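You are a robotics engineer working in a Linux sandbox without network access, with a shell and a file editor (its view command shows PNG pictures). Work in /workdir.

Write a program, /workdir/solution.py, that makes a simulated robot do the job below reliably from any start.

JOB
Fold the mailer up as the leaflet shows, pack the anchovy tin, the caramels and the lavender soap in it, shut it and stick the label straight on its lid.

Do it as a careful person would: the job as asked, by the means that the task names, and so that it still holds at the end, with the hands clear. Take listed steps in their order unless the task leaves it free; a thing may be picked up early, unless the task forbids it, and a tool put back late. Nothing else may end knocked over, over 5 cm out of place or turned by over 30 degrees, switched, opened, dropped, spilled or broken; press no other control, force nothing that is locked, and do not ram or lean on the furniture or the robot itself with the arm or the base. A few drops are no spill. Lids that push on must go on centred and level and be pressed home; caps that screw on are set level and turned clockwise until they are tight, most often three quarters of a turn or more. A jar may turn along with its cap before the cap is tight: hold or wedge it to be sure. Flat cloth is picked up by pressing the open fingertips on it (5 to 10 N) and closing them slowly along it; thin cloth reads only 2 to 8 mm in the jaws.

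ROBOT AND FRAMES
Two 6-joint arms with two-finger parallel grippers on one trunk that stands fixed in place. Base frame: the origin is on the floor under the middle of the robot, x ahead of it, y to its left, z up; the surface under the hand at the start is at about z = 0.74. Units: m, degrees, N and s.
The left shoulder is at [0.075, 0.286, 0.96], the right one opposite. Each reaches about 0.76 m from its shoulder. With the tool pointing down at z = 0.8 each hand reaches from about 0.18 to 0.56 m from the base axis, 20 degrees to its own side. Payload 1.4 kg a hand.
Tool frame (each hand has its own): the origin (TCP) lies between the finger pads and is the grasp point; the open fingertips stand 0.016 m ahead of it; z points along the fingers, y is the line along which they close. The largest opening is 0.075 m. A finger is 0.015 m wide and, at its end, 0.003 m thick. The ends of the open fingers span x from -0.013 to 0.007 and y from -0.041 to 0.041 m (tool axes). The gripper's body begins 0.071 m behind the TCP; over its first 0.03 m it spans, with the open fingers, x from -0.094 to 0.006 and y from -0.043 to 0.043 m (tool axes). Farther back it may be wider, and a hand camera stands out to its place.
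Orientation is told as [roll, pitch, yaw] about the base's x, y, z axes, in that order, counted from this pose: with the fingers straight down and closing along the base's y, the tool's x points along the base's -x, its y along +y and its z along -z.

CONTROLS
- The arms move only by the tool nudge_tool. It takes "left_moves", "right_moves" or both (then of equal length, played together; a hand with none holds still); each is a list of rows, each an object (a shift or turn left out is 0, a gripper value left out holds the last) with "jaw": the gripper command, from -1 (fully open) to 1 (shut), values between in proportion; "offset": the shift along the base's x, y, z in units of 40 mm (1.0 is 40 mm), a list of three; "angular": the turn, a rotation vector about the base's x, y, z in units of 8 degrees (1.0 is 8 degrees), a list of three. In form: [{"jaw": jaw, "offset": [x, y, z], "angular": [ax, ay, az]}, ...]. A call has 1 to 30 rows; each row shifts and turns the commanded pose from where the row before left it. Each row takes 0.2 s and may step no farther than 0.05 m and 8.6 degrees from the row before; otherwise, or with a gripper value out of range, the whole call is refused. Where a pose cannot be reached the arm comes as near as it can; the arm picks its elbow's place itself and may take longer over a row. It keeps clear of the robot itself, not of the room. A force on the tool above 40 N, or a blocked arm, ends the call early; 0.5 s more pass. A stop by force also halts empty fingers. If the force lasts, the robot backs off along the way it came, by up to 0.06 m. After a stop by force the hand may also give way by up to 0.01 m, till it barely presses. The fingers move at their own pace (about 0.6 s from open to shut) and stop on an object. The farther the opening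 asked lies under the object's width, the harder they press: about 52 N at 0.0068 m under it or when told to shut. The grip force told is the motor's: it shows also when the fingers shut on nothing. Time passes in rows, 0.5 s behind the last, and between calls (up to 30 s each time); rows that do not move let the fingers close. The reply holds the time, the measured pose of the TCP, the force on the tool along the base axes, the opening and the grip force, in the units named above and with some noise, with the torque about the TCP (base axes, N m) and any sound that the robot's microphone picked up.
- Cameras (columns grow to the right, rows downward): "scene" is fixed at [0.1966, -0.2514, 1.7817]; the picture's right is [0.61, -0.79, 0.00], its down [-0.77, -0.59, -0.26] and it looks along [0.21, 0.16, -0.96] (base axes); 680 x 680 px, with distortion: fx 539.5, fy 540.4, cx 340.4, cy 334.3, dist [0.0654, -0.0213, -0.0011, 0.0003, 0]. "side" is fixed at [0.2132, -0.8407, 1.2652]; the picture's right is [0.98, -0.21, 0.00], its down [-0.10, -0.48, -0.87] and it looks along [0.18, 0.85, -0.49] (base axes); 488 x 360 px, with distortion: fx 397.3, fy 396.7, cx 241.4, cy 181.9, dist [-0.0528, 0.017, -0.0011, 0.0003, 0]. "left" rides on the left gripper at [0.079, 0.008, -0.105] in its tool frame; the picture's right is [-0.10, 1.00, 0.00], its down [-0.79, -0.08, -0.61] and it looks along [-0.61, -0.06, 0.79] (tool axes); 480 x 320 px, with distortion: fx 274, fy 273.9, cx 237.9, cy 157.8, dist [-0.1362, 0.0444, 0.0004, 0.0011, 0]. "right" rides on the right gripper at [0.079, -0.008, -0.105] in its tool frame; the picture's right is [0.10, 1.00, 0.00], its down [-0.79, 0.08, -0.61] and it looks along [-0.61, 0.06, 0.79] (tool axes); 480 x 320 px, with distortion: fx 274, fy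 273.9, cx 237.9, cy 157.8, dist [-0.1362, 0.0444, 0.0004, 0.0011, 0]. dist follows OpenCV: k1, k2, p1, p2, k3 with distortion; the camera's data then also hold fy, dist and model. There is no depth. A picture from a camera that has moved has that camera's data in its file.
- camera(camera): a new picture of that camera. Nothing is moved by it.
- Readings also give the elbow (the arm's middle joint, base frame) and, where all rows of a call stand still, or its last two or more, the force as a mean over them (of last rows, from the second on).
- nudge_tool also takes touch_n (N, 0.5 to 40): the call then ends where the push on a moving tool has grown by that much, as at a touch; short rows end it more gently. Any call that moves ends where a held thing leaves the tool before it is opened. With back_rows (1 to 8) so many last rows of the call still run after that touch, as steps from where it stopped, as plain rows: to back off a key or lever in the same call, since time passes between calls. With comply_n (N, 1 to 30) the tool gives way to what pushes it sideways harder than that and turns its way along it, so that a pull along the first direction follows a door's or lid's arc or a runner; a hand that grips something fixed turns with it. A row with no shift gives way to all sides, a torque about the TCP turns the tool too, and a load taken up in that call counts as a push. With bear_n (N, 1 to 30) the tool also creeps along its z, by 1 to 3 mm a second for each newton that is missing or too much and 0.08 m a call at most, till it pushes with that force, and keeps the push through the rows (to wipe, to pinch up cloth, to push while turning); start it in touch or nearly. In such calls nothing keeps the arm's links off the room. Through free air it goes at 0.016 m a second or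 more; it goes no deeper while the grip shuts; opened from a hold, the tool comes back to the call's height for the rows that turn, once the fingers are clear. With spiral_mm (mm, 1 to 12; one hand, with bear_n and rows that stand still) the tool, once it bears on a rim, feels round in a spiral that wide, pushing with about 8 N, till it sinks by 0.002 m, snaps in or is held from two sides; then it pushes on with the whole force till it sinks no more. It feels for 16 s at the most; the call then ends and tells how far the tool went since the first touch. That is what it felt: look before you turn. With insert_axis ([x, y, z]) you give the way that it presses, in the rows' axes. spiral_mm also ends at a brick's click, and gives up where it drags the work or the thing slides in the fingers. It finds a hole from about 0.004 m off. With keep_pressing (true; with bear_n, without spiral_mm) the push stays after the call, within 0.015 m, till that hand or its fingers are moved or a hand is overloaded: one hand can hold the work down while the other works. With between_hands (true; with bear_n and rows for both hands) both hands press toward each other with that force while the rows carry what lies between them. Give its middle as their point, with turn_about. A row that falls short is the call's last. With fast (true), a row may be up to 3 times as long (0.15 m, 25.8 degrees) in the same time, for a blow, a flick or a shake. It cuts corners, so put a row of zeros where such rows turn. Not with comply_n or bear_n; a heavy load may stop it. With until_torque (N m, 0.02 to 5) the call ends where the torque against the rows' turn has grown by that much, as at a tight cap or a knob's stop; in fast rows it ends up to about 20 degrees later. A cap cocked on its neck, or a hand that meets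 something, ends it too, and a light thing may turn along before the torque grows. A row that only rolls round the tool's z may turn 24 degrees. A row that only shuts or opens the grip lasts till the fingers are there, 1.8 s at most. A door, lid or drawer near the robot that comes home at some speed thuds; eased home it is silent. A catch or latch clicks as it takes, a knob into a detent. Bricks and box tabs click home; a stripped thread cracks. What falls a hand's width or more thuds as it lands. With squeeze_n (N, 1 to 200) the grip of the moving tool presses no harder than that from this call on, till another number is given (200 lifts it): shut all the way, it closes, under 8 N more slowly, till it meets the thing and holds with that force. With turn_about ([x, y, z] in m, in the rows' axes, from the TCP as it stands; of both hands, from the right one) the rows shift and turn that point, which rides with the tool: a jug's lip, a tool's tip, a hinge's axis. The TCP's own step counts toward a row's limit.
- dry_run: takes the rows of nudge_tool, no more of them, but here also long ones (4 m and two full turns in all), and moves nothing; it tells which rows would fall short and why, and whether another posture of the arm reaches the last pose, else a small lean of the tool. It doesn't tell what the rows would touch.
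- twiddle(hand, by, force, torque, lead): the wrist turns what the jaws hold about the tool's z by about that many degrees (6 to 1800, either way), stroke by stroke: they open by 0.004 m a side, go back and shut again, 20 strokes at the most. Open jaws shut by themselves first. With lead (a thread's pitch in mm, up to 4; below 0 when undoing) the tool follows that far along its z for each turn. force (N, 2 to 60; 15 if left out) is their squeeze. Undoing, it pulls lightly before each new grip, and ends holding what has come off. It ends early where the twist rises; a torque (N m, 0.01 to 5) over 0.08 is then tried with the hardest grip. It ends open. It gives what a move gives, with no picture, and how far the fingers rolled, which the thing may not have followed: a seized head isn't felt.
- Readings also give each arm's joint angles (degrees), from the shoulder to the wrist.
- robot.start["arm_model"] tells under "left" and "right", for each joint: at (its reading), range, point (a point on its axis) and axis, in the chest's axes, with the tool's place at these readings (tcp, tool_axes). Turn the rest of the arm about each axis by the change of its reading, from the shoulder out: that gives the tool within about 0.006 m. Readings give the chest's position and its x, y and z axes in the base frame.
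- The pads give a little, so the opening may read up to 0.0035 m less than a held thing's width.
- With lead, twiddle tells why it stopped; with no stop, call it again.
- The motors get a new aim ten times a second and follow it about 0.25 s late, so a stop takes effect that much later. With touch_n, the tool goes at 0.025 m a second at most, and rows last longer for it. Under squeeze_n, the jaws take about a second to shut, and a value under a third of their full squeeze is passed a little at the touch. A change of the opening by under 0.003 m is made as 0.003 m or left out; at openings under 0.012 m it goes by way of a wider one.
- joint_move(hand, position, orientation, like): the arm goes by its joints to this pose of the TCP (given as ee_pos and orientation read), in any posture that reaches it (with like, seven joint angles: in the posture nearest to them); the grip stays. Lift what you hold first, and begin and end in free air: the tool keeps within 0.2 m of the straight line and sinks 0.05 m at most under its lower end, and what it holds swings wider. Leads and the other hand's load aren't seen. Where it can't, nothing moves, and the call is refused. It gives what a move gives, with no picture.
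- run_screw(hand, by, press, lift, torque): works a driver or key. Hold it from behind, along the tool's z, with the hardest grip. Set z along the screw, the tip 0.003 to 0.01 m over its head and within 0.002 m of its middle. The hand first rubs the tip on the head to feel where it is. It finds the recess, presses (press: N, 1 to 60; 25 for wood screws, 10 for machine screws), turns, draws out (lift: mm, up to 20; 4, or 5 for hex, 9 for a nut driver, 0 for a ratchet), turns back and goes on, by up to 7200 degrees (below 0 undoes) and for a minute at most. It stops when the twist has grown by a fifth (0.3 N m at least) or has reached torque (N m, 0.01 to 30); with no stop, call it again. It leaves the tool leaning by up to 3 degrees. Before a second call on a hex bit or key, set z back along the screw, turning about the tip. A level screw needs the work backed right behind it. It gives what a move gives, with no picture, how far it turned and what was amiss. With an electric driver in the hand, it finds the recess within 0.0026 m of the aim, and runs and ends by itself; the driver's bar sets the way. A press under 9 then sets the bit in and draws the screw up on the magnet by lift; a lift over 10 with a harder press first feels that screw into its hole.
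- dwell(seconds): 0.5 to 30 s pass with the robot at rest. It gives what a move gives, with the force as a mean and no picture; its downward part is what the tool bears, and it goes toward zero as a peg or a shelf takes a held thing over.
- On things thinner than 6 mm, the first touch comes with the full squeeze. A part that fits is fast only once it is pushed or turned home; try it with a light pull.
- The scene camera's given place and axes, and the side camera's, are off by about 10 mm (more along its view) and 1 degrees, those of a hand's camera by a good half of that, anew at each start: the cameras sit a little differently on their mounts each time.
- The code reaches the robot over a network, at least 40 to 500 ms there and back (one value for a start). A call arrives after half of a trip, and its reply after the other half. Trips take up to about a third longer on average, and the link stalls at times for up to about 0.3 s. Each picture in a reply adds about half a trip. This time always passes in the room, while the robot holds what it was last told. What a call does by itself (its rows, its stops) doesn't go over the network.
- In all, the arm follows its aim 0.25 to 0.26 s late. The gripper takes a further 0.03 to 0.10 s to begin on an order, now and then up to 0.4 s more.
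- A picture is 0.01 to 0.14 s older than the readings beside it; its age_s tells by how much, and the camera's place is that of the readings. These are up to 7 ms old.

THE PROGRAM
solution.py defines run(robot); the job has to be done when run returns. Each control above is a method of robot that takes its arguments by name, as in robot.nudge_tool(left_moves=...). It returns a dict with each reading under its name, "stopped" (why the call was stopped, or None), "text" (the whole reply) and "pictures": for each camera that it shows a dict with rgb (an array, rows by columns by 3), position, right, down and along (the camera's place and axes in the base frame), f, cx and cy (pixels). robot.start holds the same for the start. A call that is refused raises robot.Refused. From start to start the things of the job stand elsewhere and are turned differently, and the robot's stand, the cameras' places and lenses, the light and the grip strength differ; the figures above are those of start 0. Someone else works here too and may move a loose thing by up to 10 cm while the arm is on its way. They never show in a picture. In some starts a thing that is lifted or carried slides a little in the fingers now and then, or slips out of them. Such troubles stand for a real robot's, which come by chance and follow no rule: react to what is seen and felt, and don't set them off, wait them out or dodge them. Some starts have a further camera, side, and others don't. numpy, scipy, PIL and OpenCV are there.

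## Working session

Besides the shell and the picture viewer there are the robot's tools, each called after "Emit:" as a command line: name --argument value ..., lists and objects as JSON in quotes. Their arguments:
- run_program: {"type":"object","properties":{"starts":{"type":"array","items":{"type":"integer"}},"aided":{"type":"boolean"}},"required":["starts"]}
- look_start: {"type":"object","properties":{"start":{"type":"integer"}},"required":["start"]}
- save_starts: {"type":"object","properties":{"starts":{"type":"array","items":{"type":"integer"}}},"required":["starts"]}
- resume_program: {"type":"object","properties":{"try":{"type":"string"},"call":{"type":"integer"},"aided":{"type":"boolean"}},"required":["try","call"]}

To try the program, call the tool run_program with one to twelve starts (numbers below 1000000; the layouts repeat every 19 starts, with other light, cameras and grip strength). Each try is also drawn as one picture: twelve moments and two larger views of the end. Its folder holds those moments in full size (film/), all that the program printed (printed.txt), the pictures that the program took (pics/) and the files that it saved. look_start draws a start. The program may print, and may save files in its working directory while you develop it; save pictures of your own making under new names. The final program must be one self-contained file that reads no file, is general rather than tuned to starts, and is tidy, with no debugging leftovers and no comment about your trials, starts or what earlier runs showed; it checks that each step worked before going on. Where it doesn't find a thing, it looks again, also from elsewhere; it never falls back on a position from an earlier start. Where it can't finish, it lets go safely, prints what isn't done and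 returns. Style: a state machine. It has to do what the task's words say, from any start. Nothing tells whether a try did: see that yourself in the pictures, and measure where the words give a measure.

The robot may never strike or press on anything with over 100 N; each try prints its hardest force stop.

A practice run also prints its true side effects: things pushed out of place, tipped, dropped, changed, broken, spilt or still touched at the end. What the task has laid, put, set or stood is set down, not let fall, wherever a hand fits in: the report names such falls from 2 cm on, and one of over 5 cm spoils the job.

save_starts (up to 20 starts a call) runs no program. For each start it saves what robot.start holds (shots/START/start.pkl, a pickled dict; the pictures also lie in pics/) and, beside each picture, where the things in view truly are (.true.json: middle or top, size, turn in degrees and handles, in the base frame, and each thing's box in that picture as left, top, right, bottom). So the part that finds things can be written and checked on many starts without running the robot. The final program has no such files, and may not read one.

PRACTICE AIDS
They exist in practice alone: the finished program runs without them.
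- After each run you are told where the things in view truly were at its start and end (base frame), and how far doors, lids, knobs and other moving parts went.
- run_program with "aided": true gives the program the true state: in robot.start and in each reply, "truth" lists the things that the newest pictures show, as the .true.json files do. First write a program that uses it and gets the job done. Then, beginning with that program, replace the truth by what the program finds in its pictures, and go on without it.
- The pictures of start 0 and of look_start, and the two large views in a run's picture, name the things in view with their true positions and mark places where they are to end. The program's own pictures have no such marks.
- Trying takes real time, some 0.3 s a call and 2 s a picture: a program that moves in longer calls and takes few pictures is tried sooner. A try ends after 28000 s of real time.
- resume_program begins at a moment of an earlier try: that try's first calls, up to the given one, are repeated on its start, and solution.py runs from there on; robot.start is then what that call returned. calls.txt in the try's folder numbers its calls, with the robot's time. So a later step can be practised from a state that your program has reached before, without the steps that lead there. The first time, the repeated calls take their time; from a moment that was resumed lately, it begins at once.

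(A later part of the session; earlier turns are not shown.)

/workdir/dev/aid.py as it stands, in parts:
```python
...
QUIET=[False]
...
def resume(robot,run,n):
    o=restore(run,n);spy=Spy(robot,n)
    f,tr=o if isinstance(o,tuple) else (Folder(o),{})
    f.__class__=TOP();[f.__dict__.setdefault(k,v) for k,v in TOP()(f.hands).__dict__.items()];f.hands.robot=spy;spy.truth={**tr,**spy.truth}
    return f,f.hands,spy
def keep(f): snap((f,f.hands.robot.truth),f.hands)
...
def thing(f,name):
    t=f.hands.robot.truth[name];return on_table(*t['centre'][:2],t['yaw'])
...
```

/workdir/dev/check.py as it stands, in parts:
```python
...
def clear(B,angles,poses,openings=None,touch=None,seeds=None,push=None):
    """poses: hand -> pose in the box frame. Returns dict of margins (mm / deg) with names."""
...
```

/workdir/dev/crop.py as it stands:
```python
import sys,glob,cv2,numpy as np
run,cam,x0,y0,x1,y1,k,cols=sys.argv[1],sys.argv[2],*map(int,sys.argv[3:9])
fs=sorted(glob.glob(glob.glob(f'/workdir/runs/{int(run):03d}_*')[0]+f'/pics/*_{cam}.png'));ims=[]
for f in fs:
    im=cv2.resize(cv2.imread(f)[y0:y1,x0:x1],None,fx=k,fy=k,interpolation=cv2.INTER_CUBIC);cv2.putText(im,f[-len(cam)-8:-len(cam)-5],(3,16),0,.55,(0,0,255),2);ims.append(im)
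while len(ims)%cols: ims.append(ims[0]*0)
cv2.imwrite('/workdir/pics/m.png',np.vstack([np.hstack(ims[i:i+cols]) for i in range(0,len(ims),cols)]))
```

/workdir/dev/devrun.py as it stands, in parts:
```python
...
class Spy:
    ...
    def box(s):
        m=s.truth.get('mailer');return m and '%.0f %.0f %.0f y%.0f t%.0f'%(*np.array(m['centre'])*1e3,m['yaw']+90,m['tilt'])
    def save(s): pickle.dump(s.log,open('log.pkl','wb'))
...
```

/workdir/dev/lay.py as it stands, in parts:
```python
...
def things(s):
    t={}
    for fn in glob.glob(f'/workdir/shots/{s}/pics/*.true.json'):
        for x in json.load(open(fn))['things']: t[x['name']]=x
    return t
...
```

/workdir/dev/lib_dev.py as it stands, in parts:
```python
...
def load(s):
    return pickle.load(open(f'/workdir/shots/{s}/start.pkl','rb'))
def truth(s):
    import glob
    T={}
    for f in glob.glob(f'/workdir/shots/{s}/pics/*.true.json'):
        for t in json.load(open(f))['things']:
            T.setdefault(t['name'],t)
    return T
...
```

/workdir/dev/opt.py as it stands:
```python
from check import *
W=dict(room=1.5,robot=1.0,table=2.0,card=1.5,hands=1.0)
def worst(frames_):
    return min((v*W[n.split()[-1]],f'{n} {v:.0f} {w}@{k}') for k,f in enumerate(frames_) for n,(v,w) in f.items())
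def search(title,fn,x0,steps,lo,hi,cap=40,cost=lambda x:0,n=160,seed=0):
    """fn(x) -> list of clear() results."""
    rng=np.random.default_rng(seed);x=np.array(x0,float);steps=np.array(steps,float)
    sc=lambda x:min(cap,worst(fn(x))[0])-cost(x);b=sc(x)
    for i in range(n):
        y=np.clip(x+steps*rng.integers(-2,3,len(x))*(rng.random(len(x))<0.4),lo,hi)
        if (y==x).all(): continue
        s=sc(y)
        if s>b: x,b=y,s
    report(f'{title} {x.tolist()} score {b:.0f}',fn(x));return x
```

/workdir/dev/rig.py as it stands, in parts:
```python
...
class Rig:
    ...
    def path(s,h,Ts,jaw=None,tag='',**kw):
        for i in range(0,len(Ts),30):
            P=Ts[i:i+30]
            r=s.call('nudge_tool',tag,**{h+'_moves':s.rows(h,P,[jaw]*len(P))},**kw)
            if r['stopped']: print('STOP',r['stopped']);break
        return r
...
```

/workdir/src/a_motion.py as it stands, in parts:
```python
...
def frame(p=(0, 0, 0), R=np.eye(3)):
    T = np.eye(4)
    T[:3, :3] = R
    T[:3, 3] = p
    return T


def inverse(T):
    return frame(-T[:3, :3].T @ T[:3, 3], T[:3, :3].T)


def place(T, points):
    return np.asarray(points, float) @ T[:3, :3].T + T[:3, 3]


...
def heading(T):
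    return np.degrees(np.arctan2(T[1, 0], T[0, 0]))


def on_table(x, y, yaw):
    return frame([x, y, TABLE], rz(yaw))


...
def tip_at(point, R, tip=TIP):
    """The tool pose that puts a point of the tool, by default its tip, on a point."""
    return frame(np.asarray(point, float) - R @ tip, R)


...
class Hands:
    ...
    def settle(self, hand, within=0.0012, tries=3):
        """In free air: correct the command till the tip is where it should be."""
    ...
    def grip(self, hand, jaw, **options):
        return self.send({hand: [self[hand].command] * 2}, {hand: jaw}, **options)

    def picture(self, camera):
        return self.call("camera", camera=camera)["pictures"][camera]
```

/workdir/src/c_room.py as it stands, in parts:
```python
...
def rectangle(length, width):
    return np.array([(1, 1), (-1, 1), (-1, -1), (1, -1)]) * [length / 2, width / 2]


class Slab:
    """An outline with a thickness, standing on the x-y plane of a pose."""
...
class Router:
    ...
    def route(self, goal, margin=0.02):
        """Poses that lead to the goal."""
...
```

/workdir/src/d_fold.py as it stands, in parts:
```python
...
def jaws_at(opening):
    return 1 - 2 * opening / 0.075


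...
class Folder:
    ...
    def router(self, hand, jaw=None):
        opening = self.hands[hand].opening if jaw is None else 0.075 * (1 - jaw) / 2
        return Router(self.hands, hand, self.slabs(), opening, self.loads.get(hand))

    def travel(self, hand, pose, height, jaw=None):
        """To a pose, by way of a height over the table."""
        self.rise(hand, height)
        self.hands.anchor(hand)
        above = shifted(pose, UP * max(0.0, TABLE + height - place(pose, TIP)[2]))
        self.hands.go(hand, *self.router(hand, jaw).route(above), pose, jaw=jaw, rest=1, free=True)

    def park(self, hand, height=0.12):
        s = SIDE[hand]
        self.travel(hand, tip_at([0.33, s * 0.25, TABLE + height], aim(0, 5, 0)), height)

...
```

Emit:
resume_program --try "runs/061_start5" --call 683 --aided true

```text
start 5: the program ran to its end; ended at 1334 s after 67 calls; force stops 0; side effects: none; picture: runs/064_start5/film.png
truly, at the start (base frame, m): mailer middle [0.387, -0.059, 0.741], turned -102.0 degrees; anchovy tin middle [0.393, 0.273, 0.749], turned -74.0 degrees; mailer inside top [0.391, -0.06, 0.743], turned -102.0 degrees; caramels middle [0.613, 0.199, 0.749], turned 107.0 degrees; lavender soap middle [0.326, -0.37, 0.749], turned 77.0 degrees; label middle [0.448, -0.416, 0.815], turned -95.0 degrees; mailer left front ear middle [0.326, 0.078, 0.741], turned to -0.0 degrees (shut 90.0, open 0.0); mailer front wall middle [0.299, -0.04, 0.741], turned to 0.0 degrees (shut 90.0, open 0.0); mailer left outer wall middle [0.415, 0.068, 0.741], turned to -0.0 degrees (shut 90.0, open 0.0); mailer right front ear middle [0.274, -0.159, 0.741], turned to -0.0 degrees (shut 90.0, open 0.0); mailer left wall top middle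 [0.422, 0.102, 0.741], turned to 0.0 degrees (shut 90.0, open 0.0); mailer right outer wall middle [0.359, -0.186, 0.741], turned to -0.0 degrees (shut 90.0, open 0.0); mailer right wall top middle [0.352, -0.22, 0.741], turned to 0.0 degrees (shut 90.0, open 0.0); mailer left inner wall middle [0.429, 0.135, 0.741], turned to 0.0 degrees (shut 90.0, open 0.0); mailer right inner wall middle [0.345, -0.254, 0.741], turned to 0.0 degrees (shut 90.0, open 0.0); mailer right back ear middle [0.448, -0.197, 0.741], turned to 0.0 degrees (shut 90.0, open 0.0)
truly, at the end (base frame, m): mailer middle [0.371, -0.009, 0.741], turned -98.0 degrees; anchovy tin middle [0.384, 0.044, 0.752], turned -8.0 degrees; mailer inside top [0.375, -0.01, 0.743], turned -98.0 degrees; caramels middle [0.37, -0.068, 0.752], turned 174.0 degrees; lavender soap middle [0.369, -0.017, 0.752], turned 173.0 degrees; label middle [0.448, -0.416, 0.815], turned -95.0 degrees; mailer right wall top middle [0.358, -0.103, 0.804], turned to 92.2 degrees (shut 90.0, open 0.0); mailer right outer wall middle [0.358, -0.107, 0.773], turned to 89.6 degrees (shut 90.0, open 0.0); mailer left wall top middle [0.384, 0.085, 0.804], turned to 93.0 degrees (shut 90.0, open 0.0); mailer right inner wall middle [0.359, -0.1, 0.773], turned to 87.1 degrees (shut 90.0, open 0.0); mailer right lid wing middle [0.36, -0.095, 0.779], turned to 91.7 degrees (shut 90.0, open 0.0); mailer left outer wall middle [0.385, 0.088, 0.773], turned to 89.6 degrees (shut 90.0, open 0.0); mailer left inner wall middle [0.384, 0.081, 0.773], turned to 86.4 degrees (shut 90.0, open 0.0); mailer left lid wing middle [0.384, 0.077, 0.779], turned to 91.1 degrees (shut 90.0, open 0.0); label feeder middle [0.484, -0.419, 0.777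], turned -95.0 degrees; mailer lid middle [0.371, -0.009, 0.802], turned to 91.1 degrees (shut 90.0, open 0.0)
truly, parts that move: mailer left front ear turns from 90 (shut) to 0 (open) degrees: -0 at the start, -0 to -0 on the way, -0 at the end; mailer front wall turns from 90 (shut) to 0 (open) degrees: 0 at the start, 0 to 89.5 on the way, 89.2 at the end; mailer left outer wall turns from 90 (shut) to 0 (open) degrees: -0 at the start, -0 to 90.4 on the way, 89.6 at the end; mailer right front ear turns from 90 (shut) to 0 (open) degrees: -0 at the start, -0 to -0 on the way, -0 at the end; mailer left wall top turns from 90 (shut) to 0 (open) degrees: 0 at the start, 0 to 93.7 on the way, 93 at the end; mailer right outer wall turns from 90 (shut) to 0 (open) degrees: -0 at the start, -0 to 90.4 on the way, 89.6 at the end; mailer right wall top turns from 90 (shut) to 0 (open) degrees: 0 at the start, 0 to 93.3 on the way, 92.2 at the end; mailer left inner wall turns from 90 (shut) to 0 (open) degrees: 0 at the start, 0 to 86.4 on the way, 86.4 at the end
ent (2, 58, -0.5) r [ 45.8  -1.1 180.9] miss [0.3 1.1 5. ] felt [-0.8 -0.2 -0. ] | BW=90 L=3 TF=56 | 
[715] see  | BW=90 FW=90 LBE=90 LFE=90 LIW=86 LLW=91 LOW=90 LWT=93 RBE=90 RFE=90 RIW=87 RLW=92 ROW=90 RWT=92 TF=56 | 
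--- snapshot at call 715
[722] forked [2, 63, 36, -14, 16] 0.0482 0.1 r [ 44.9  14.5 194.7] miss [ 0.8  0.5 -0.2] felt [-0.1 -0.2 -1.4] | L=3 TF=66 | 
[723] forked [6, 80, 35, -2, 14] 0.0482 0.3 r [ 37.1  14.  182.5] miss [-1.5  1.  -0.4] felt [ 0.5  0.3 -4.3] | L=6 TF=84 | 
[724] forked [9, 96, 34, 12, 7] 0.0424 0.6 r [ 30.2  14.7 164.2] miss [-2.1  0.3  4.4] felt [ 0.8 -0.3 -3.6] | BW=91 L=9 TF=108 | 
[725] forked [12, 108, 34, 22, 0] 0.0368 1.1 r [ 26.7  15.4 155.2] miss [-5.  -0.4  2.6] felt [ 0.4 -0.4 -3.5] | L=10 TF=118 | 
[726] forked [30, 110, 34, 24, 0] 0.0356 3.3 r [ -3.3  10.4 140. ] miss [-1.1  4.6  0.7] felt [-0.3  0.4 -4. ] | L=23 TF=127 | 369 -13 741 y-7 t0
[727] forked [45, 112, 34, 26, 0] 0.035 3.2 r [-18.8  10.3 125.5] miss [-1.9  4.7 -4.7] felt [ 1.8  2.3 -7. ] | L=35 TF=129 | 366 -13 741 y-7 t0
   [728] STOPPED stopped in row 4 (right hand): the held thing left the tool; the commanded pose is now the measured one
[729] forked [56, 118.0, 34, 27, 0] 0.0344 2.0 r [-29.6  10.4  98. ] miss [1.8 4.6 6.1] felt [ 2.4  1.5 -5.5] | L=55 TF=131 | 367 -13 741 y-8 t0
   [730] STOPPED stopped in row 4 (right hand): the held thing left the tool; the commanded pose is now the measured one
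[731] forked [69, 118.0, 33, 27, 0] 0.0332 3.3 r [-36.5  10.9  77.8] miss [1.9 4.1 6.4] felt [ 1.5  0.6 -2.7] | L=69 TF=132 | 368 -13 741 y-8 t0
[732] forked [73, 75, 27, 26, 0] 0.0428 3.5 r [-38.8  16.3  88. ] miss [-7.6 -1.3 -5. ] felt [-0.3  1.4 -7.3] | L=65 TF=109 | 373 -10 741 y-8 t0
[733] forked [81, 25, 22, 25, 0] 0.0458 0.5 r [-47.2  16.6  74.9] miss [-5.9 -1.6  3.1] felt [-2.4 -1.9  1. ] | L=82 TF=97 | 371 -9 741 y-8 t0
[734] forked [91, -8, 22, 24, 0] 0.0456 0.0 r [-47.7  16.   64.6] miss [-7.3 -1.  -0. ] felt [-1.1 -0.6 -4.8] | FW=89 L=91 TF=88 | 
[737] held r [-47.7  16.1  64.8] miss [-7.2 -1.1 -0.2] felt [-0.7  0.2 -6.5] |  | 
[739] see  | BW=91 FW=89 LBE=90 LFE=90 LIW=86 LLW=91 LOW=90 LWT=93 L=91 RBE=90 RFE=90 RIW=87 RLW=92 ROW=90 RWT=92 TF=88 | 
--- snapshot at call 739
[747] see  | BW=91 FW=89 LBE=90 LFE=90 LIW=86 LLW=91 LOW=90 LWT=93 L=91 RBE=90 RFE=90 RIW=87 RLW=92 ROW=90 RWT=92 TF=88 | 
[750] see  | BW=91 FW=89 LBE=90 LFE=90 LIW=86 LLW=91 LOW=90 LWT=93 L=91 RBE=90 RFE=90 RIW=87 RLW=92 ROW=90 RWT=92 TF=88 | 
--- snapshot at call 750
```

```bash
cd /workdir; head -16 runs/064_start5/printed.txt | cut -c1-170
```

```text
[688] home l [-17.6  91.9  63. ] miss [2.6 0.1 4. ] felt [-0.4  0.9 -6.9] | BW=89 FW=90 LBE=89 LFE=90 LIW=86 LLW=91 LOW=90 LWT=93 RBE=90 RFE=90 RIW=87 RLW=92 ROW=90 RWT=9
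[689] home l [-17.8  92.   61.6] miss [2.8 0.  5.4] felt [ -0.5   1.1 -12.6] |  | 
[690] home l [-17.6  92.6  60.4] miss [ 2.6 -0.6  6.6] felt [ -0.6   0.9 -18.5] | LWT=94 | 
[698] pinched 0.0022 r [ 63.3  -1.3 188.6] miss [1.4 1.3 3.7] felt [ 0.1 -0.   0.8] |  | 
[699] bent (-3, 28, 2.2) r [ 57.1  -2.5 187.9] miss [4.9 2.5 3.1] felt [ 4.   1.3 -1.1] | TF=22 | 379 -11 742 y-8 t0
[700] bent (-10, 66, 3.0) r [ 70.5  -2.7 181.1] miss [-0.   2.7  3.6] felt [2.4 0.1 2.1] | BW=88 L=-4 TF=61 | 
[701] bent (-22, 105, 3.4) r [ 92.5  -0.8 167. ] miss [-1.3  0.8  5. ] felt [ 2.7 -0.   1.4] | BW=85 L=-12 TF=99 | 379 -11 741 y-8 t0
[704] held r [ 91.9  -0.8 167.2] miss [-0.7  0.8  4.8] felt [3.2 0.2 0.9] | LBE=90 | 
[705] bent (-8, 78, 1.2) r [ 64.1  -1.1 177.4] miss [0.9 1.1 5.1] felt [ 2.4  0.7 -0.6] | BW=88 L=-3 TF=74 | 
[706] bent (2, 58, -0.5) r [ 45.8  -1.1 180.9] miss [0.3 1.1 5. ] felt [-0.8 -0.2 -0. ] | BW=90 L=3 TF=56 | 
[715] see  | BW=90 FW=90 LBE=90 LFE=90 LIW=86 LLW=91 LOW=90 LWT=93 RBE=90 RFE=90 RIW=87 RLW=92 ROW=90 RWT=92 TF=56 | 
--- snapshot at call 715
[722] forked [2, 63, 36, -14, 16] 0.0482 0.1 r [ 44.9  14.5 194.7] miss [ 0.8  0.5 -0.2] felt [-0.1 -0.2 -1.4] | L=3 TF=66 | 
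[723] forked [6, 80, 35, -2, 14] 0.0482 0.3 r [ 37.1  14.  182.5] miss [-1.5  1.  -0.4] felt [ 0.5  0.3 -4.3] | L=6 TF=84 | 
[724] forked [9, 96, 34, 12, 7] 0.0424 0.6 r [ 30.2  14.7 164.2] miss [-2.1  0.3  4.4] felt [ 0.8 -0.3 -3.6] | BW=91 L=9 TF=108 | 
[725] forked [12, 108, 34, 22, 0] 0.0368 1.1 r [ 26.7  15.4 155.2] miss [-5.  -0.4  2.6] felt [ 0.4 -0.4 -3.5] | L=10 TF=118 | 
```

```bash
cd /workdir; ls runs/064_start5/pics | tail -4; python3 - <<'E'
import json,glob,cv2,numpy as np
t=json.load(open('shots/5/pics/000_scene.true.json'))
for x in (t if isinstance(t,list) else t.get('things',t)):
    if 'label' in x['name'] or x['name'] in('mailer','mailer inside'): print(x)
fs=sorted(glob.glob('runs/064_start5/pics/*_side.png'));a=cv2.imread(fs[-1])
b=cv2.imread(sorted(glob.glob('runs/064_start5/pics/*_scene.png'))[-1])
a=cv2.resize(a[40:330,130:488],None,fx=2.4,fy=2.4,interpolation=cv2.INTER_CUBIC);b=cv2.resize(b[0:480,240:620],(int(380*696/480),696),interpolation=cv2.INTER_CUBIC)
cv2.imwrite('pics/m.png',np.hstack([a,b]))
E
```

```text
833_scene.json
833_scene.png
834_side.json
834_side.png
{'name': 'mailer', 'centre': [0.387, -0.059, 0.741], 'size': [0.196, 0.118, 0.003], 'yaw': -102.0, 'tilt': 0, 'foot_top_z': [0.74, 0.743], 'box': [311, 270, 440, 370]}
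{'name': 'mailer inside', 'top': [0.391, -0.06, 0.743], 'size': [0.152, 0.091], 'yaw': -102.0}
{'name': 'label', 'centre': [0.448, -0.416, 0.815], 'size': [0.091, 0.092, 0.0], 'yaw': -95.0, 'tilt': 0, 'foot_top_z': [0.814, 0.816], 'box': [169, 420, 250, 504]}
```

View /workdir/pics/m.png

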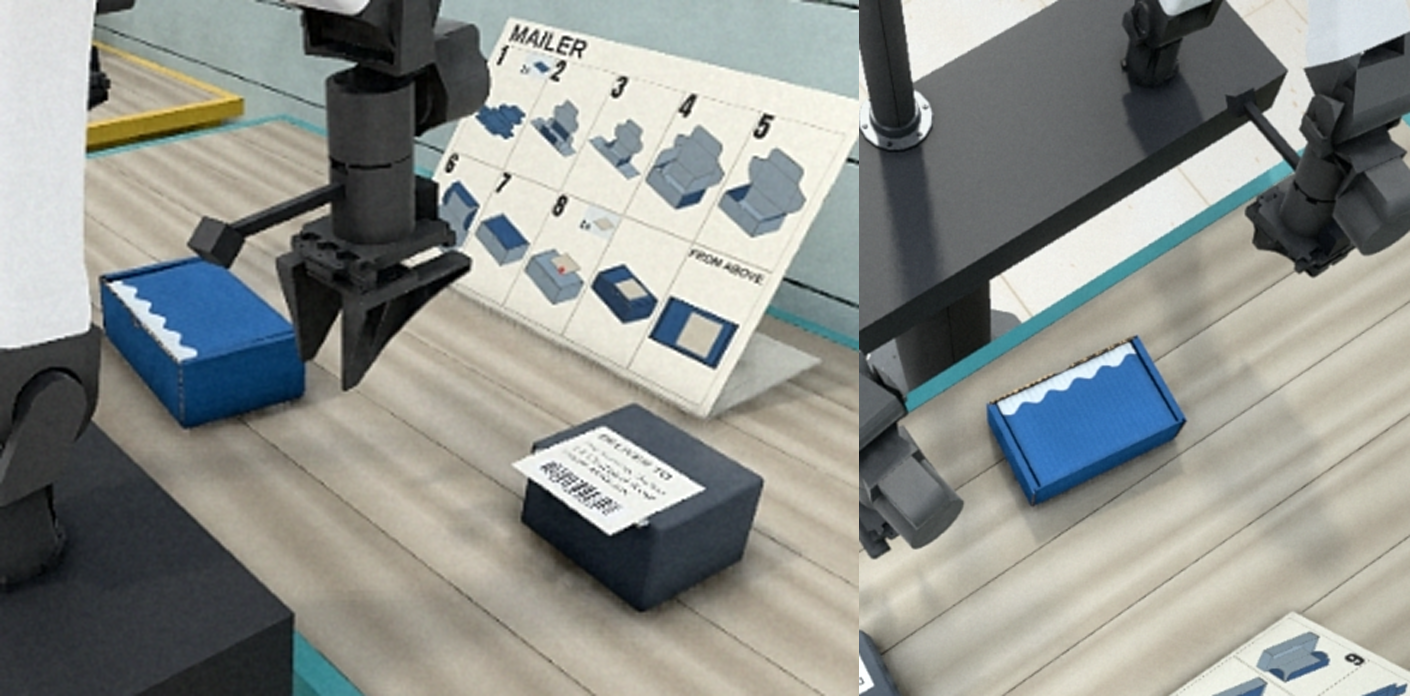

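```bash
cd /workdir; python3 - <<'E'
import cv2,numpy as np,json,glob
im=cv2.imread('runs/064_start5/film.png');print(im.shape)
h,w=im.shape[:2]
cv2.imwrite('pics/m.png',im[h//2:,:])
for s in (0,3,5,9,12):
    for f in glob.glob(f'shots/{s}/pics/*scene.true.json'):
        t=json.load(open(f));t=t if isinstance(t,list) else t.get('things',t)
        print(s,[ (x['name'],x.get('centre'),x.get('size'),x.get('yaw')) for x in t if 'label' in x['name'] or 'goal' in x['name']])
E
```

```text
(1000, 1280, 3)
0 [('label', [0.469, -0.357, 0.815], [0.091, 0.092, 0.0], -68.0), ('label feeder', [0.503, -0.344, 0.777], [0.12, 0.118, 0.075], -68.0)]
3 [('label', [0.518, -0.377, 0.815], [0.091, 0.092, 0.0], -102.0)]
5 [('label', [0.448, -0.416, 0.815], [0.091, 0.092, 0.0], -95.0)]
9 [('label', [0.63, -0.281, 0.815], [0.091, 0.092, 0.0], -65.0)]
12 [('label', [0.666, -0.265, 0.815], [0.091, 0.092, 0.0], -121.0)]
```

View /workdir/pics/m.png

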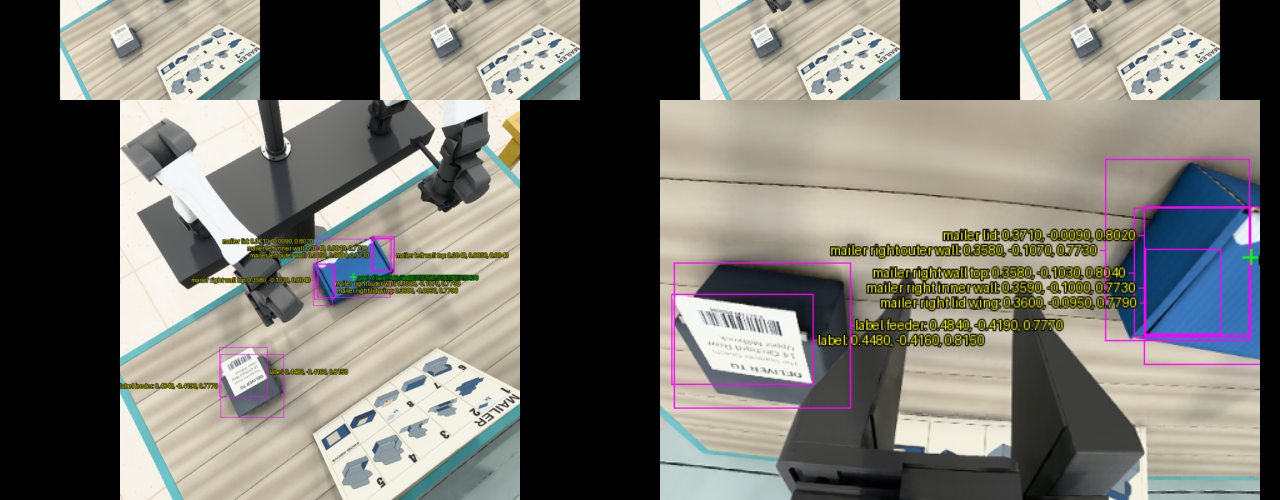

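```bash
cd /workdir; ls runs/00[1-8]_start5/pics | head -80 | tr '\n' ' '; python3 - <<'E'
import cv2,numpy as np,glob
a=cv2.imread('shots/0/pics/000_scene.png')[130:260,390:530]
b=cv2.imread(sorted(glob.glob('runs/064_start5/pics/*_side.png'))[-1])[110:220,335:455]
a=cv2.resize(a,None,fx=5,fy=5,interpolation=cv2.INTER_CUBIC);b=cv2.resize(b,(709,650),interpolation=cv2.INTER_CUBIC)
cv2.imwrite('pics/m.png',np.hstack([a,b]))
E
```

```text
runs/003_start5/pics: 000_left.json 000_left.png 000_right.json 000_right.png 000_scene.json 000_scene.png 000_side.json 000_side.png 010_scene.json 010_scene.png 013_left.json 013_left.png 017_left.json 017_left.png 018_side.json 018_side.png 020_left.json 020_left.png 021_side.json 021_side.png 022_right.json 022_right.png  runs/004_start5/pics: 000_left.json 000_left.png 000_right.json 000_right.png 000_scene.json 000_scene.png 000_side.json 000_side.png 003_scene.json 003_scene.png 005_left.json 005_left.png 008_left.json 008_left.png 010_left.json 010_left.png 013_left.json 013_left.png 016_left.json 016_left.png 019_left.json 019_left.png 021_left.json 021_left.png 024_left.json 024_left.png 026_left.json 026_left.png 030_left.json 030_left.png 032_left.json 032_left.png 035_left.json 035_left.png 037_left.json 037_left.png 039_left.json 039_left.png 043_left.json 043_left.png 045_left.json 045_left.png 048_left.json 048_left.png 050_left.json 050_left.png 052_left.json 052_left.png 056_left.json 056_left.png 058_left.json 058_left.png 061_left.json 061_left.png 063_left.json 
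```

View /workdir/pics/m.png

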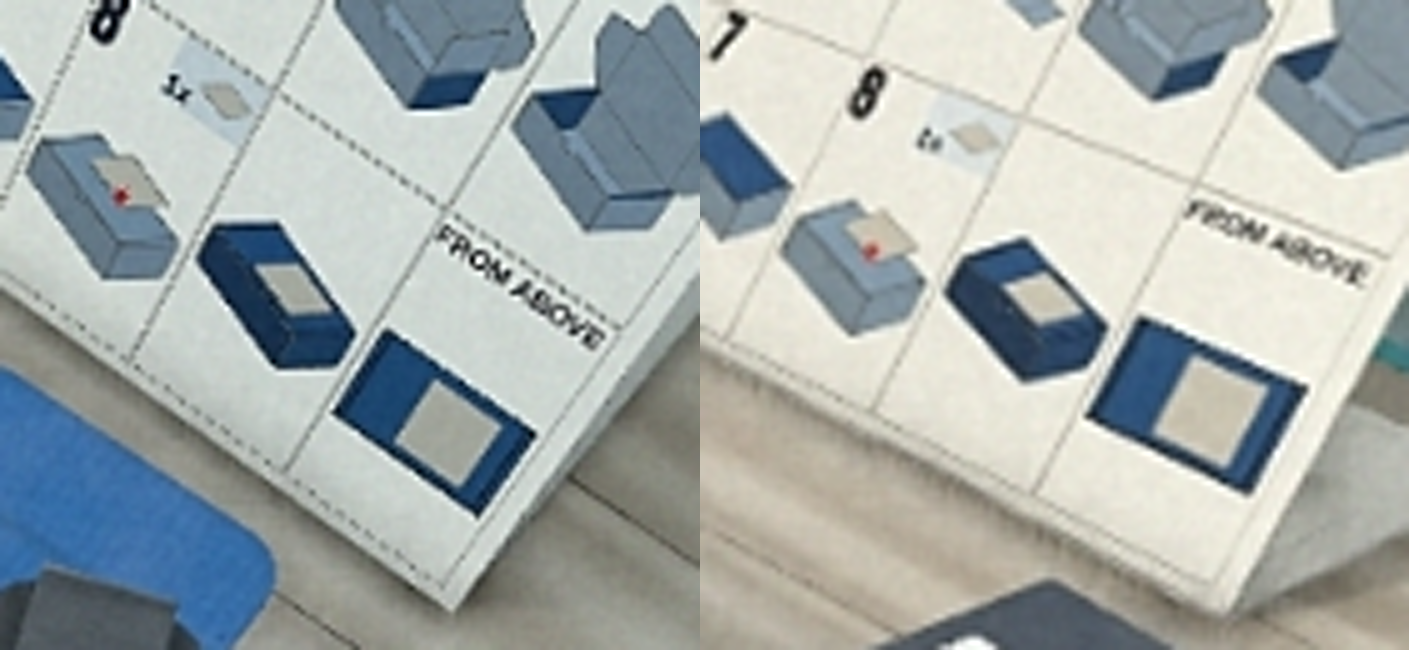

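```bash
cd /workdir/dev; cat > o_label.py <<'E'
from opt import *
import json
def labels():
    o={}
    for s in range(19):
        for f in glob.glob(f'/workdir/shots/{s}/pics/*.true.json'):
            t=json.load(open(f));t=t if isinstance(t,list) else t.get('things',t)
            for x in t:
                if x['name']=='label': o[s]=(*x['centre'][:2],x['yaw']+90)
    return o
def best(F,edge,h='right'):
    out=[]
    for yaw in (90,-90):
        b=None
        for tilt in range(85,20,-5):
            for beta in (0,15,-15,30,-30):
                R=aim(0,tilt,0)@DOWN@aim(yaw,0,beta)
                c=clear(F,{},{h:tip_at(edge,R)})
                if c[h[0]+' room'][0]>8 and c[h[0]+' robot'][0]>20 and c[h[0]+' table'][0]>15: b=(tilt,beta);break
            if b: break
        out.append(b)
    return out
if __name__=='__main__':
    for s,(x,y,a) in labels().items(): print(s,x,y,a,best(on_table(x,y,a),[-0.032,0,0.072]))
    for x,y,a in ((0.38,0,0),(0.38,0,20),(0.42,0,0),(0.42,0,20),(0.46,0,0),(0.38,0.08,0)): print('box',x,y,a,best(on_table(x,y,a),[-0.032,-0.02,0.07]))
E
python3 o_label.py; cd ..
cat > solution.py <<'E'
import sys; sys.path.insert(0,'/workdir/dev')
from aid import *
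def run(robot):
    QUIET[0]=True
    f,hs,spy=resume(robot,64,750)
    try:
        L=thing(f,'label')@frame(R=rz(90));print(spy.truth['label'],spy.truth['label feeder'])
        f.things['feeder']=Slab(L@frame([0.036,0,0]),rectangle(0.118,0.12),0.076)
        for p,R in (([-0.05,0.0,0.11],aim(0,15,0)),([-0.05,0.06,0.09],aim(-60,15,-10)),([-0.06,-0.04,0.08],aim(90,40,0))):
            f.travel('right',L@tip_at(p,R),0.12,OPEN);hs.picture('right')
        f.park('right');keep(f)
    except Trouble as e: print('TROUBLE',e)
    finally: spy.save()
E
```

```text
0 0.469 -0.357 22.0 [(50, -15), (85, 15)]
1 0.464 -0.121 -30.0 [(80, 0), None]
2 0.552 -0.222 -23.0 [(85, -15), (80, -15)]
3 0.518 -0.377 -12.0 [(75, -30), (75, 30)]
4 0.389 -0.264 7.0 [(60, -30), (60, 30)]
5 0.448 -0.416 -5.0 [(55, 15), (70, 30)]
6 0.619 -0.147 6.0 [(85, -30), (80, 15)]
7 0.432 -0.218 26.0 [(50, -30), (80, 30)]
8 0.565 -0.229 -13.0 [(85, -15), (80, -30)]
9 0.63 -0.281 25.0 [(85, 30), (85, 0)]
10 0.571 -0.074 -14.0 [(85, 0), (85, -15)]
11 0.627 -0.211 -29.0 [(85, 0), (85, -15)]
12 0.666 -0.265 -31.0 [(85, 0), (85, 0)]
13 0.583 -0.142 1.0 [(85, -15), (80, -30)]
14 0.589 -0.28 -5.0 [(85, -30), (75, 15)]
15 0.588 -0.379 2.0 [(80, 30), (85, 30)]
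16 0.59 -0.247 13.0 [(75, -15), (85, 30)]
17 0.489 -0.431 -20.0 [(75, -30), (65, -30)]
18 0.402 -0.26 15.0 [(50, -30), (70, 30)]
box 0.38 0 0 [(65, -30), None]
box 0.38 0 20 [(60, 0), (55, 0)]
box 0.42 0 0 [(75, -30), None]
box 0.42 0 20 [(65, -30), (65, 30)]
box 0.46 0 0 [(75, -15), (55, 30)]
box 0.38 0.08 0 [(60, -15), None]
```

Emit:
resume_program --try "runs/064_start5" --call 750 --aided true

```text
start 5: the program ran to its end; ended at 1359 s after 15 calls; force stops 0; side effects: none; picture: runs/065_start5/film.png
truly, at the start (base frame, m): mailer middle [0.387, -0.059, 0.741], turned -102.0 degrees; anchovy tin middle [0.393, 0.273, 0.749], turned -74.0 degrees; mailer inside top [0.391, -0.06, 0.743], turned -102.0 degrees; caramels middle [0.613, 0.199, 0.749], turned 107.0 degrees; lavender soap middle [0.326, -0.37, 0.749], turned 77.0 degrees; label middle [0.448, -0.416, 0.815], turned -95.0 degrees; mailer left front ear middle [0.326, 0.078, 0.741], turned to -0.0 degrees (shut 90.0, open 0.0); mailer front wall middle [0.299, -0.04, 0.741], turned to 0.0 degrees (shut 90.0, open 0.0); mailer left outer wall middle [0.415, 0.068, 0.741], turned to -0.0 degrees (shut 90.0, open 0.0); mailer right front ear middle [0.274, -0.159, 0.741], turned to -0.0 degrees (shut 90.0, open 0.0); mailer left wall top middle [0.422, 0.102, 0.741], turned to 0.0 degrees (shut 90.0, open 0.0); mailer right outer wall middle [0.359, -0.186, 0.741], turned to -0.0 degrees (shut 90.0, open 0.0); mailer right wall top middle [0.352, -0.22, 0.741], turned to 0.0 degrees (shut 90.0, open 0.0); mailer left inner wall middle [0.429, 0.135, 0.741], turned to 0.0 degrees (shut 90.0, open 0.0); mailer right inner wall middle [0.345, -0.254, 0.741], turned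 to 0.0 degrees (shut 90.0, open 0.0); mailer right back ear middle [0.448, -0.197, 0.741], turned to 0.0 degrees (shut 90.0, open 0.0)
truly, at the end (base frame, m): mailer middle [0.371, -0.009, 0.741], turned -98.0 degrees; anchovy tin middle [0.384, 0.044, 0.752], turned -8.0 degrees; mailer inside top [0.375, -0.01, 0.743], turned -98.0 degrees; caramels middle [0.37, -0.068, 0.752], turned 174.0 degrees; lavender soap middle [0.369, -0.017, 0.752], turned 173.0 degrees; label middle [0.448, -0.416, 0.815], turned -95.0 degrees; mailer right wall top middle [0.358, -0.103, 0.804], turned to 92.2 degrees (shut 90.0, open 0.0); mailer right outer wall middle [0.358, -0.107, 0.773], turned to 89.6 degrees (shut 90.0, open 0.0); mailer right lid wing middle [0.36, -0.095, 0.779], turned to 91.7 degrees (shut 90.0, open 0.0); mailer left wall top middle [0.384, 0.085, 0.804], turned to 93.0 degrees (shut 90.0, open 0.0); mailer left outer wall middle [0.385, 0.088, 0.773], turned to 89.6 degrees (shut 90.0, open 0.0); mailer left inner wall middle [0.384, 0.081, 0.773], turned to 86.4 degrees (shut 90.0, open 0.0); mailer left lid wing middle [0.384, 0.077, 0.779], turned to 91.1 degrees (shut 90.0, open 0.0); label feeder middle [0.484, -0.419, 0.777], turned -95.0 degrees; mailer lid middle [0.371, -0.009, 0.802], turned to 91.1 degrees (shut 90.0, open 0.0); mailer tuck flap middle [0.315, -0.001, 0.772], turned to 88.5 degrees (shut 90.0, open 0.0)
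truly, parts that move: mailer left front ear turns from 90 (shut) to 0 (open) degrees: -0 at the start, -0 to -0 on the way, -0 at the end; mailer front wall turns from 90 (shut) to 0 (open) degrees: 0 at the start, 0 to 89.5 on the way, 89.2 at the end; mailer left outer wall turns from 90 (shut) to 0 (open) degrees: -0 at the start, -0 to 90.4 on the way, 89.6 at the end; mailer right front ear turns from 90 (shut) to 0 (open) degrees: -0 at the start, -0 to -0 on the way, -0 at the end; mailer left wall top turns from 90 (shut) to 0 (open) degrees: 0 at the start, 0 to 93.7 on the way, 93 at the end; mailer right outer wall turns from 90 (shut) to 0 (open) degrees: -0 at the start, -0 to 89.6 on the way, 89.6 at the end; mailer right wall top turns from 90 (shut) to 0 (open) degrees: 0 at the start, 0 to 92.3 on the way, 92.2 at the end; mailer left inner wall turns from 90 (shut) to 0 (open) degrees: 0 at the start, 0 to 86.4 on the way, 86.4 at the end
{'name': 'label', 'centre': [0.448, -0.416, 0.815], 'size': [0.091, 0.092, 0.0], 'yaw': -95.0, 'tilt': 0, 'foot_top_z': [0.814, 0.816]} {'name': 'label feeder', 'centre': [0.484, -0.419, 0.777], 'size': [0.12, 0.118, 0.075], 'yaw': -95.0, 'tilt': 0, 'foot_top_z': [0.74, 0.815]}
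--- snapshot at call 765
```

```bash
cd /workdir; python3 dev/crop.py 65 right 0 0 480 320 1 3; python3 -c "
import cv2;i=cv2.imread('pics/m.png');print(i.shape)"
```

```text
(320, 1440, 3)
```

View /workdir/pics/m.png

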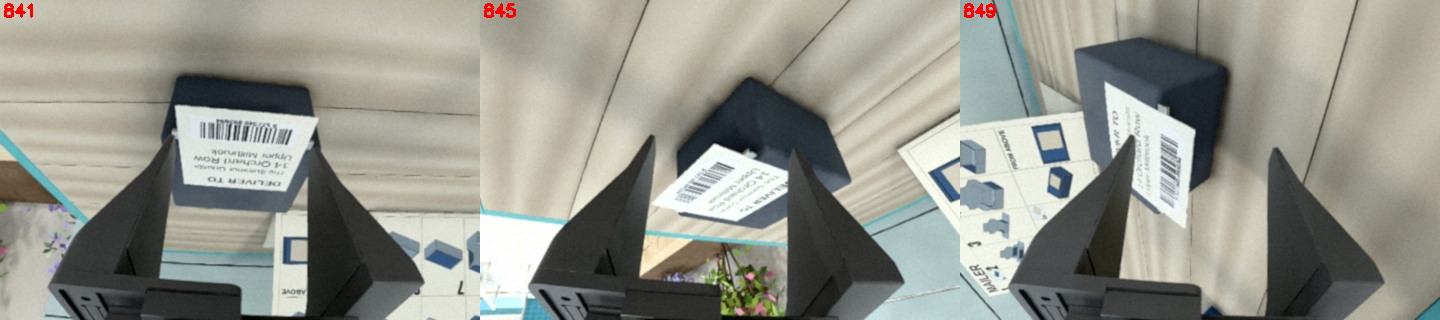

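```bash
cd /workdir; python3 - <<'E'
import cv2,numpy as np,glob,json,sys
sys.path.insert(0,'dev')
a=cv2.imread('runs/065_start5/pics/845_right.png')[60:250,160:380];b=cv2.imread('runs/065_start5/pics/849_right.png')[30:240,100:290]
a=cv2.resize(a,None,fx=3.3,fy=3.3,interpolation=cv2.INTER_CUBIC);b=cv2.resize(b,(int(190*a.shape[0]/210),a.shape[0]),interpolation=cv2.INTER_CUBIC)
m=np.hstack([a,b]);m=(255*(m/255.)**0.6).astype(np.uint8)
cv2.imwrite('pics/m.png',m)
E
cat dev/vis0.py; cat dev/cal5.py
```

```text
import numpy as np, cv2
from kin import *
from scipy.ndimage import map_coordinates
def camT(cam):
    R=np.array([cam['right'],cam['down'],cam['along']],float).T
    return pose(cam['position'],Rot.from_matrix(R).as_matrix())
def lens(cam,q):
    x=q[...,0]/q[...,2];y=q[...,1]/q[...,2]
    k1,k2,p1,p2,k3=cam['dist']
    r2=x*x+y*y;g=1+k1*r2+k2*r2*r2+k3*r2**3
    xd=x*g+2*p1*x*y+p2*(r2+2*x*x);yd=y*g+p1*(r2+2*y*y)+2*p2*x*y
    return np.stack([cam['f']*xd+cam['cx'],cam['fy']*yd+cam['cy']],-1)
def projT(cam,T,P): return lens(cam,(P-T[:3,3])@T[:3,:3])
HALF=[(0.011,-0.1208),(0.095,-0.1208),(0.095,-0.119),(0.1225,-0.1178),(0.148,-0.1035),(0.148,-0.0598),(0.1603,-0.0598),(0.1603,-0.056),(0.227,-0.053),
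      (0.227,0.053),(0.1603,0.056),(0.1603,0.0598),(0.148,0.0598),(0.148,0.1035),(0.1225,0.1178),(0.098,0.119),(0.100,0.128),(0.112,0.1368),(0.14,0.1735),(0.14,0.2105),(0.0875,0.2295),(0.0875,0.237),(0.0815,0.237),(0.0815,0.274),(0.077,0.286),(0.062,0.2928),(0,0.2928)]
def outline(step=0.004):
    pts=np.array(HALF+[(-u,v) for u,v in HALF[::-1]]);P=[];N=[]
    for a,b in zip(pts[:-1],pts[1:]):
        L=np.linalg.norm(b-a)
        if L<0.02: continue
        d=(b-a)/L
        for s in np.arange(0.004,L-0.003,step):
            p=a+d*s
            if abs(p[0])>0.229 and 0.016<abs(p[1])<0.045: continue
            P.append(p);N.append([d[1],-d[0]])
    return np.array(P),np.array(N)
def edges(cam,T,rng):
    """T: camera in blank frame (z=0 table)."""
    P,N=outline();rgb=cam['rgb'].astype(np.float32)+4
    facing=((T[:2,3]-P)*N).sum(1)>0
    P3=np.c_[P,np.where(facing,0.0,0.0028)];N3=np.c_[N,0*N[:,0]]
    q=(P3-T[:3,3])@T[:3,:3]
    ok=(q[:,2]>0.03)&(np.hypot(q[:,0],q[:,1])<1.35*q[:,2])
    P3=P3[ok];N3=N3[ok]
    uv=projT(cam,T,P3);t=projT(cam,T,P3+0.001*np.cross([0,0,1],N3))-uv
    n=np.c_[t[:,1],-t[:,0]];n/=np.linalg.norm(n,axis=1)[:,None]
    n*=np.sign(((projT(cam,T,P3+0.001*N3)-uv)*n).sum(1))[:,None]
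    s=np.arange(-rng-6,rng+6.1,0.5)
    S=uv[:,None]+s[None,:,None]*n[:,None]
    prof=cv2.remap(rgb,S[...,0].astype(np.float32),S[...,1].astype(np.float32),cv2.INTER_LINEAR,borderMode=cv2.BORDER_CONSTANT,borderValue=(1,1,1))
    R=prof[...,0];blue=(prof[...,2]-R)/prof.sum(-1)
    g=(R[:,14:-10]-R[:,10:-14])
    good=(blue[:,:-24]>0.15)&(prof[:,:-24,2]>60)&(blue[:,24:]<0.1)&(R[:,24:]>70)&(R[:,24:]>1.4*R[:,:-24])
    g=np.where(good,g,0);k=g.argmax(1);i=np.arange(len(k))
    ok=(g[i,k]>8)&(k>0)&(k<g.shape[1]-1)
    k=np.clip(k,1,g.shape[1]-2);G=R[:,14:-10]-R[:,10:-14]
    a,b,c=G[i,k-1],G[i,k],G[i,k+1];off=np.clip(0.5*(a-c)/np.minimum(a-2*b+c,-1e-3),-1,1)
    d=s[12:-12][k]+0.5*off
    return P3[ok],(uv+d[:,None]*n)[ok],n[ok]
def move(T,x): return pose(T[:3,3]+x[:3],rotv(x[3:])@T[:3,:3])
def fit(cam,T,ranges=(35,30,20,12,6,3,3)):
    from scipy.optimize import least_squares
    T0=T
    for rng in ranges:
        P,uv,n=edges(cam,T,rng)
        if len(P)<20: return T,0,9
        f=lambda x:np.r_[((projT(cam,move(T,x),P)-uv)*n).sum(1),diff(move(T,x),T0)/[.01,.01,.01,.06,.06,.06]*max(rng/3,.5)]
        r=least_squares(f,np.zeros(6),loss='cauchy',f_scale=max(rng/5,0.5),x_scale=[.01]*3+[.03]*3)
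        T=move(T,r.x)
    e=r.fun[:-6]
    return T,int((abs(e)<1).sum()),np.median(abs(e))
def rect(cam,T,res=0.00025,z=0.0028,u=(-0.25,0.25),v=(-0.14,0.31)):
    V,U=np.meshgrid(np.arange(v[1],v[0],-res),np.arange(u[0],u[1],res),indexing='ij')
    q=(np.stack([U,V,U*0+z],-1)-T[:3,3])@T[:3,:3]
    uv=lens(cam,q).astype(np.float32)
    ok=(q[...,2]>0.02)&(np.hypot(q[...,0],q[...,1])<1.35*q[...,2])
    uv[~ok]=-10
    return cv2.remap(cam['rgb'],uv[...,0],uv[...,1],cv2.INTER_CUBIC),np.linalg.norm(q,axis=-1)
def blankT(m): return pose([m['centre'][0],m['centre'][1],0.74],rotv([0,0,np.radians(m['yaw'])]))
def find_tip(cam,uv0,rad=38):
    rgb=cv2.GaussianBlur(cam['rgb'].astype(np.float32),(0,0),0.7)
    k=4;x0,y0=int(uv0[0])-rad,int(uv0[1])-rad
    win=rgb[y0:y0+2*rad+30,x0:x0+2*rad].max(-1)
    win=cv2.resize(win,None,fx=k,fy=k,interpolation=cv2.INTER_LINEAR)
    dark=np.percentile(win[-20*k:],15);light=np.percentile(win[:rad*k],50)
    m=(win<(dark+light)/2).astype(np.uint8)
    m=cv2.morphologyEx(m,cv2.MORPH_OPEN,cv2.getStructuringElement(cv2.MORPH_ELLIPSE,(13,13)))
    n,lab,st,_=cv2.connectedComponentsWithStats(m)
    if n<2: return None
    i=1+st[1:,4].argmax();ys,xs=np.nonzero(lab==i);top=ys.min()
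    if top<4: return None
    band=ys<top+3*k
    return np.array([x0+(xs[band].mean()+.5)/k-.5,y0+top/k-.5])
from devrun import *
import vis0, rig
from sol import *
st,log=pickle.load(open('/workdir/runs/004_start5/log.pkl','rb'))
out=pickle.load(open('/tmp/fits.pkl','rb'))
B=vis0.blankT({'centre':[0.387,-0.059],'yaw':-102.3})
res={}
for h in HANDS:
    arm=Arm(h,st);D=[];K=rig.Kin(st['arm_model'][h])
    for L,c,T,n,e in out:
        if c!=h or L['n']==47: continue
        cam=L['r']['pictures'][c];P_,uv,n_=vis0.edges(cam,T,3)
        r=((vis0.projT(cam,T,P_)-uv)*n_).sum(1);ok=abs(r)<1.2
        arm.read(L['last']);q=arm.q;qc,_=K.ik(L['cmd'][h],q)
        D.append(dict(cam=cam,P=P_[ok],uv=uv[ok],n=n_[ok],q=q,X=inverse(arm.read_pose)@vis0.camT(cam),g=arm.weight(q),play=np.tanh((qc-q)/0.005)))
    cam=st['pictures'][h];X=D[0]['X'];tips=np.array([[0.0065,-0.039,0.016],[0.0065,0.039,0.016]])
    tuv=np.array([vis0.find_tip(cam,vis0.projT(cam,X,t)) for t in tips])
    def f(y):
        x=y*ERROR_SIZES;M=frame(x[30:33],turn(x[33:36]))
        return np.concatenate([((vis0.projT(d['cam'],inverse(B)@arm.true_pose(x,d['q'],d['g'],d['play'])@d['X']@M,d['P'])-d['uv'])*d['n']).sum(1)/5 for d in D]+[y,(vis0.projT(cam,X@M,tips)-tuv).ravel()/0.7])
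    r=least_squares(f,np.zeros(36));res[h]=r.x*ERROR_SIZES
    print(h,'rms',5*r.fun[:-40].std(),'tips',r.fun[-4:]*.7);print(r.x.reshape(6,6))
pickle.dump(res,open('cal5.pkl','wb'))
```

View /workdir/pics/m.png

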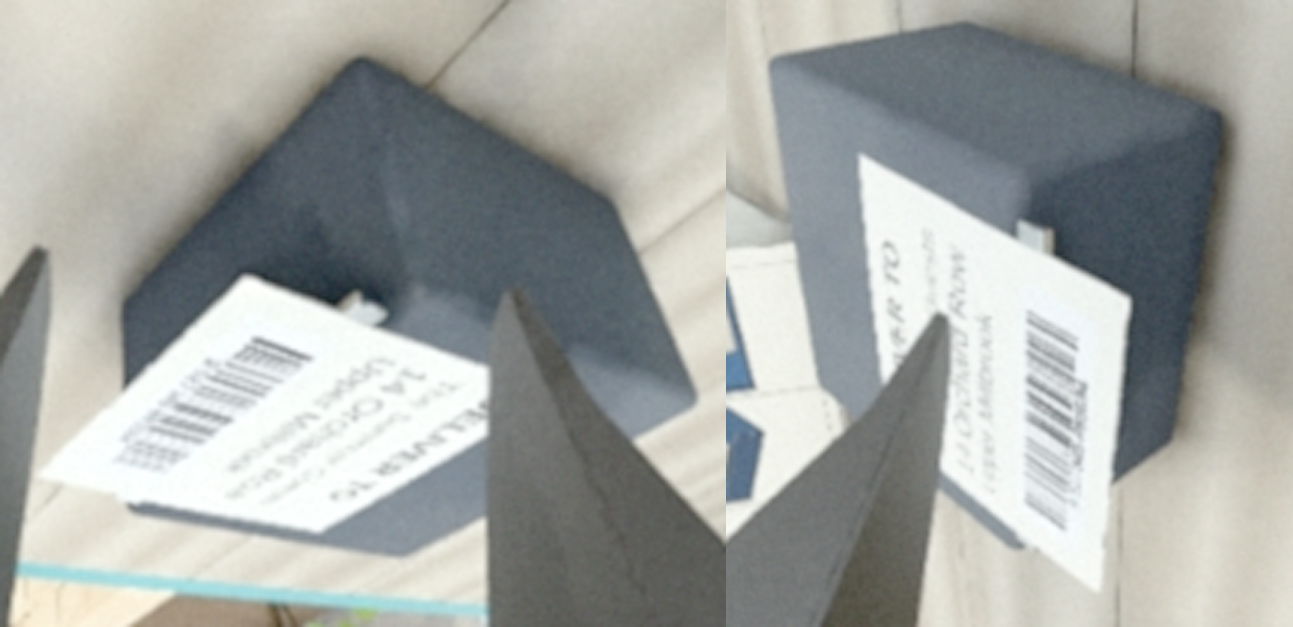

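```bash
cd /workdir; cat > solution.py <<'E'
import sys; sys.path.insert(0,'/workdir/dev')
from aid import *
def run(robot):
    QUIET[0]=True
    f,hs,spy=resume(robot,65,765)
    def lab(t,cams=('side','right')):
        for c in cams: hs.picture(c)
        x=spy.truth['label'];a=hs['right'];print(spy.n,t,'' if 'label' in spy.fresh else '?',place(inverse(F),x['centre'])*1e3,np.array(x['size'])*1e3,'yaw %.0f'%(x['yaw']+90-heading(F)),x['tilt'],x['foot_top_z'],'| tip',place(inverse(F),a.tip)*1e3,'o %.1f'%(a.opening*1e3),hs.reply['right_grip_force'],spy.box())
    try:
        F=L=thing(f,'label')@frame(R=rz(90))
        R=lambda t:aim(0,t,0)@DOWN@aim(90,0,-15)
        f.travel('right',L@tip_at([-0.065,0,0.076],R(50)),0.12,jaws_at(0.03))
        hs.go('right',L@tip_at([-0.032,0,0.073],R(50)),step=0.006,rest=1,free=True);hs.settle('right');lab('at')
        hs.grip('right',SHUT,squeeze_n=20);lab('pinched')
        hs.go('right',L@tip_at([-0.034,0,0.095],R(50)),step=0.004,rest=1);lab('up 20')
        hs.go('right',L@tip_at([-0.03,0,0.125],R(50)),step=0.005,rest=1);lab('up 50')
        hs.go('right',L@tip_at([-0.03,0,0.165],R(55)),step=0.008,rest=1);lab('up 90')
        keep(f)
        F=f.box
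        hs.go('right',*f.router('right').route(f.at([-0.02,-0.02,0.16],R(55))),rest=1,free=True);lab('over');keep(f)
    except Trouble as e: print('TROUBLE',e)
    finally: spy.save()
E
```

```text
(no output)
```

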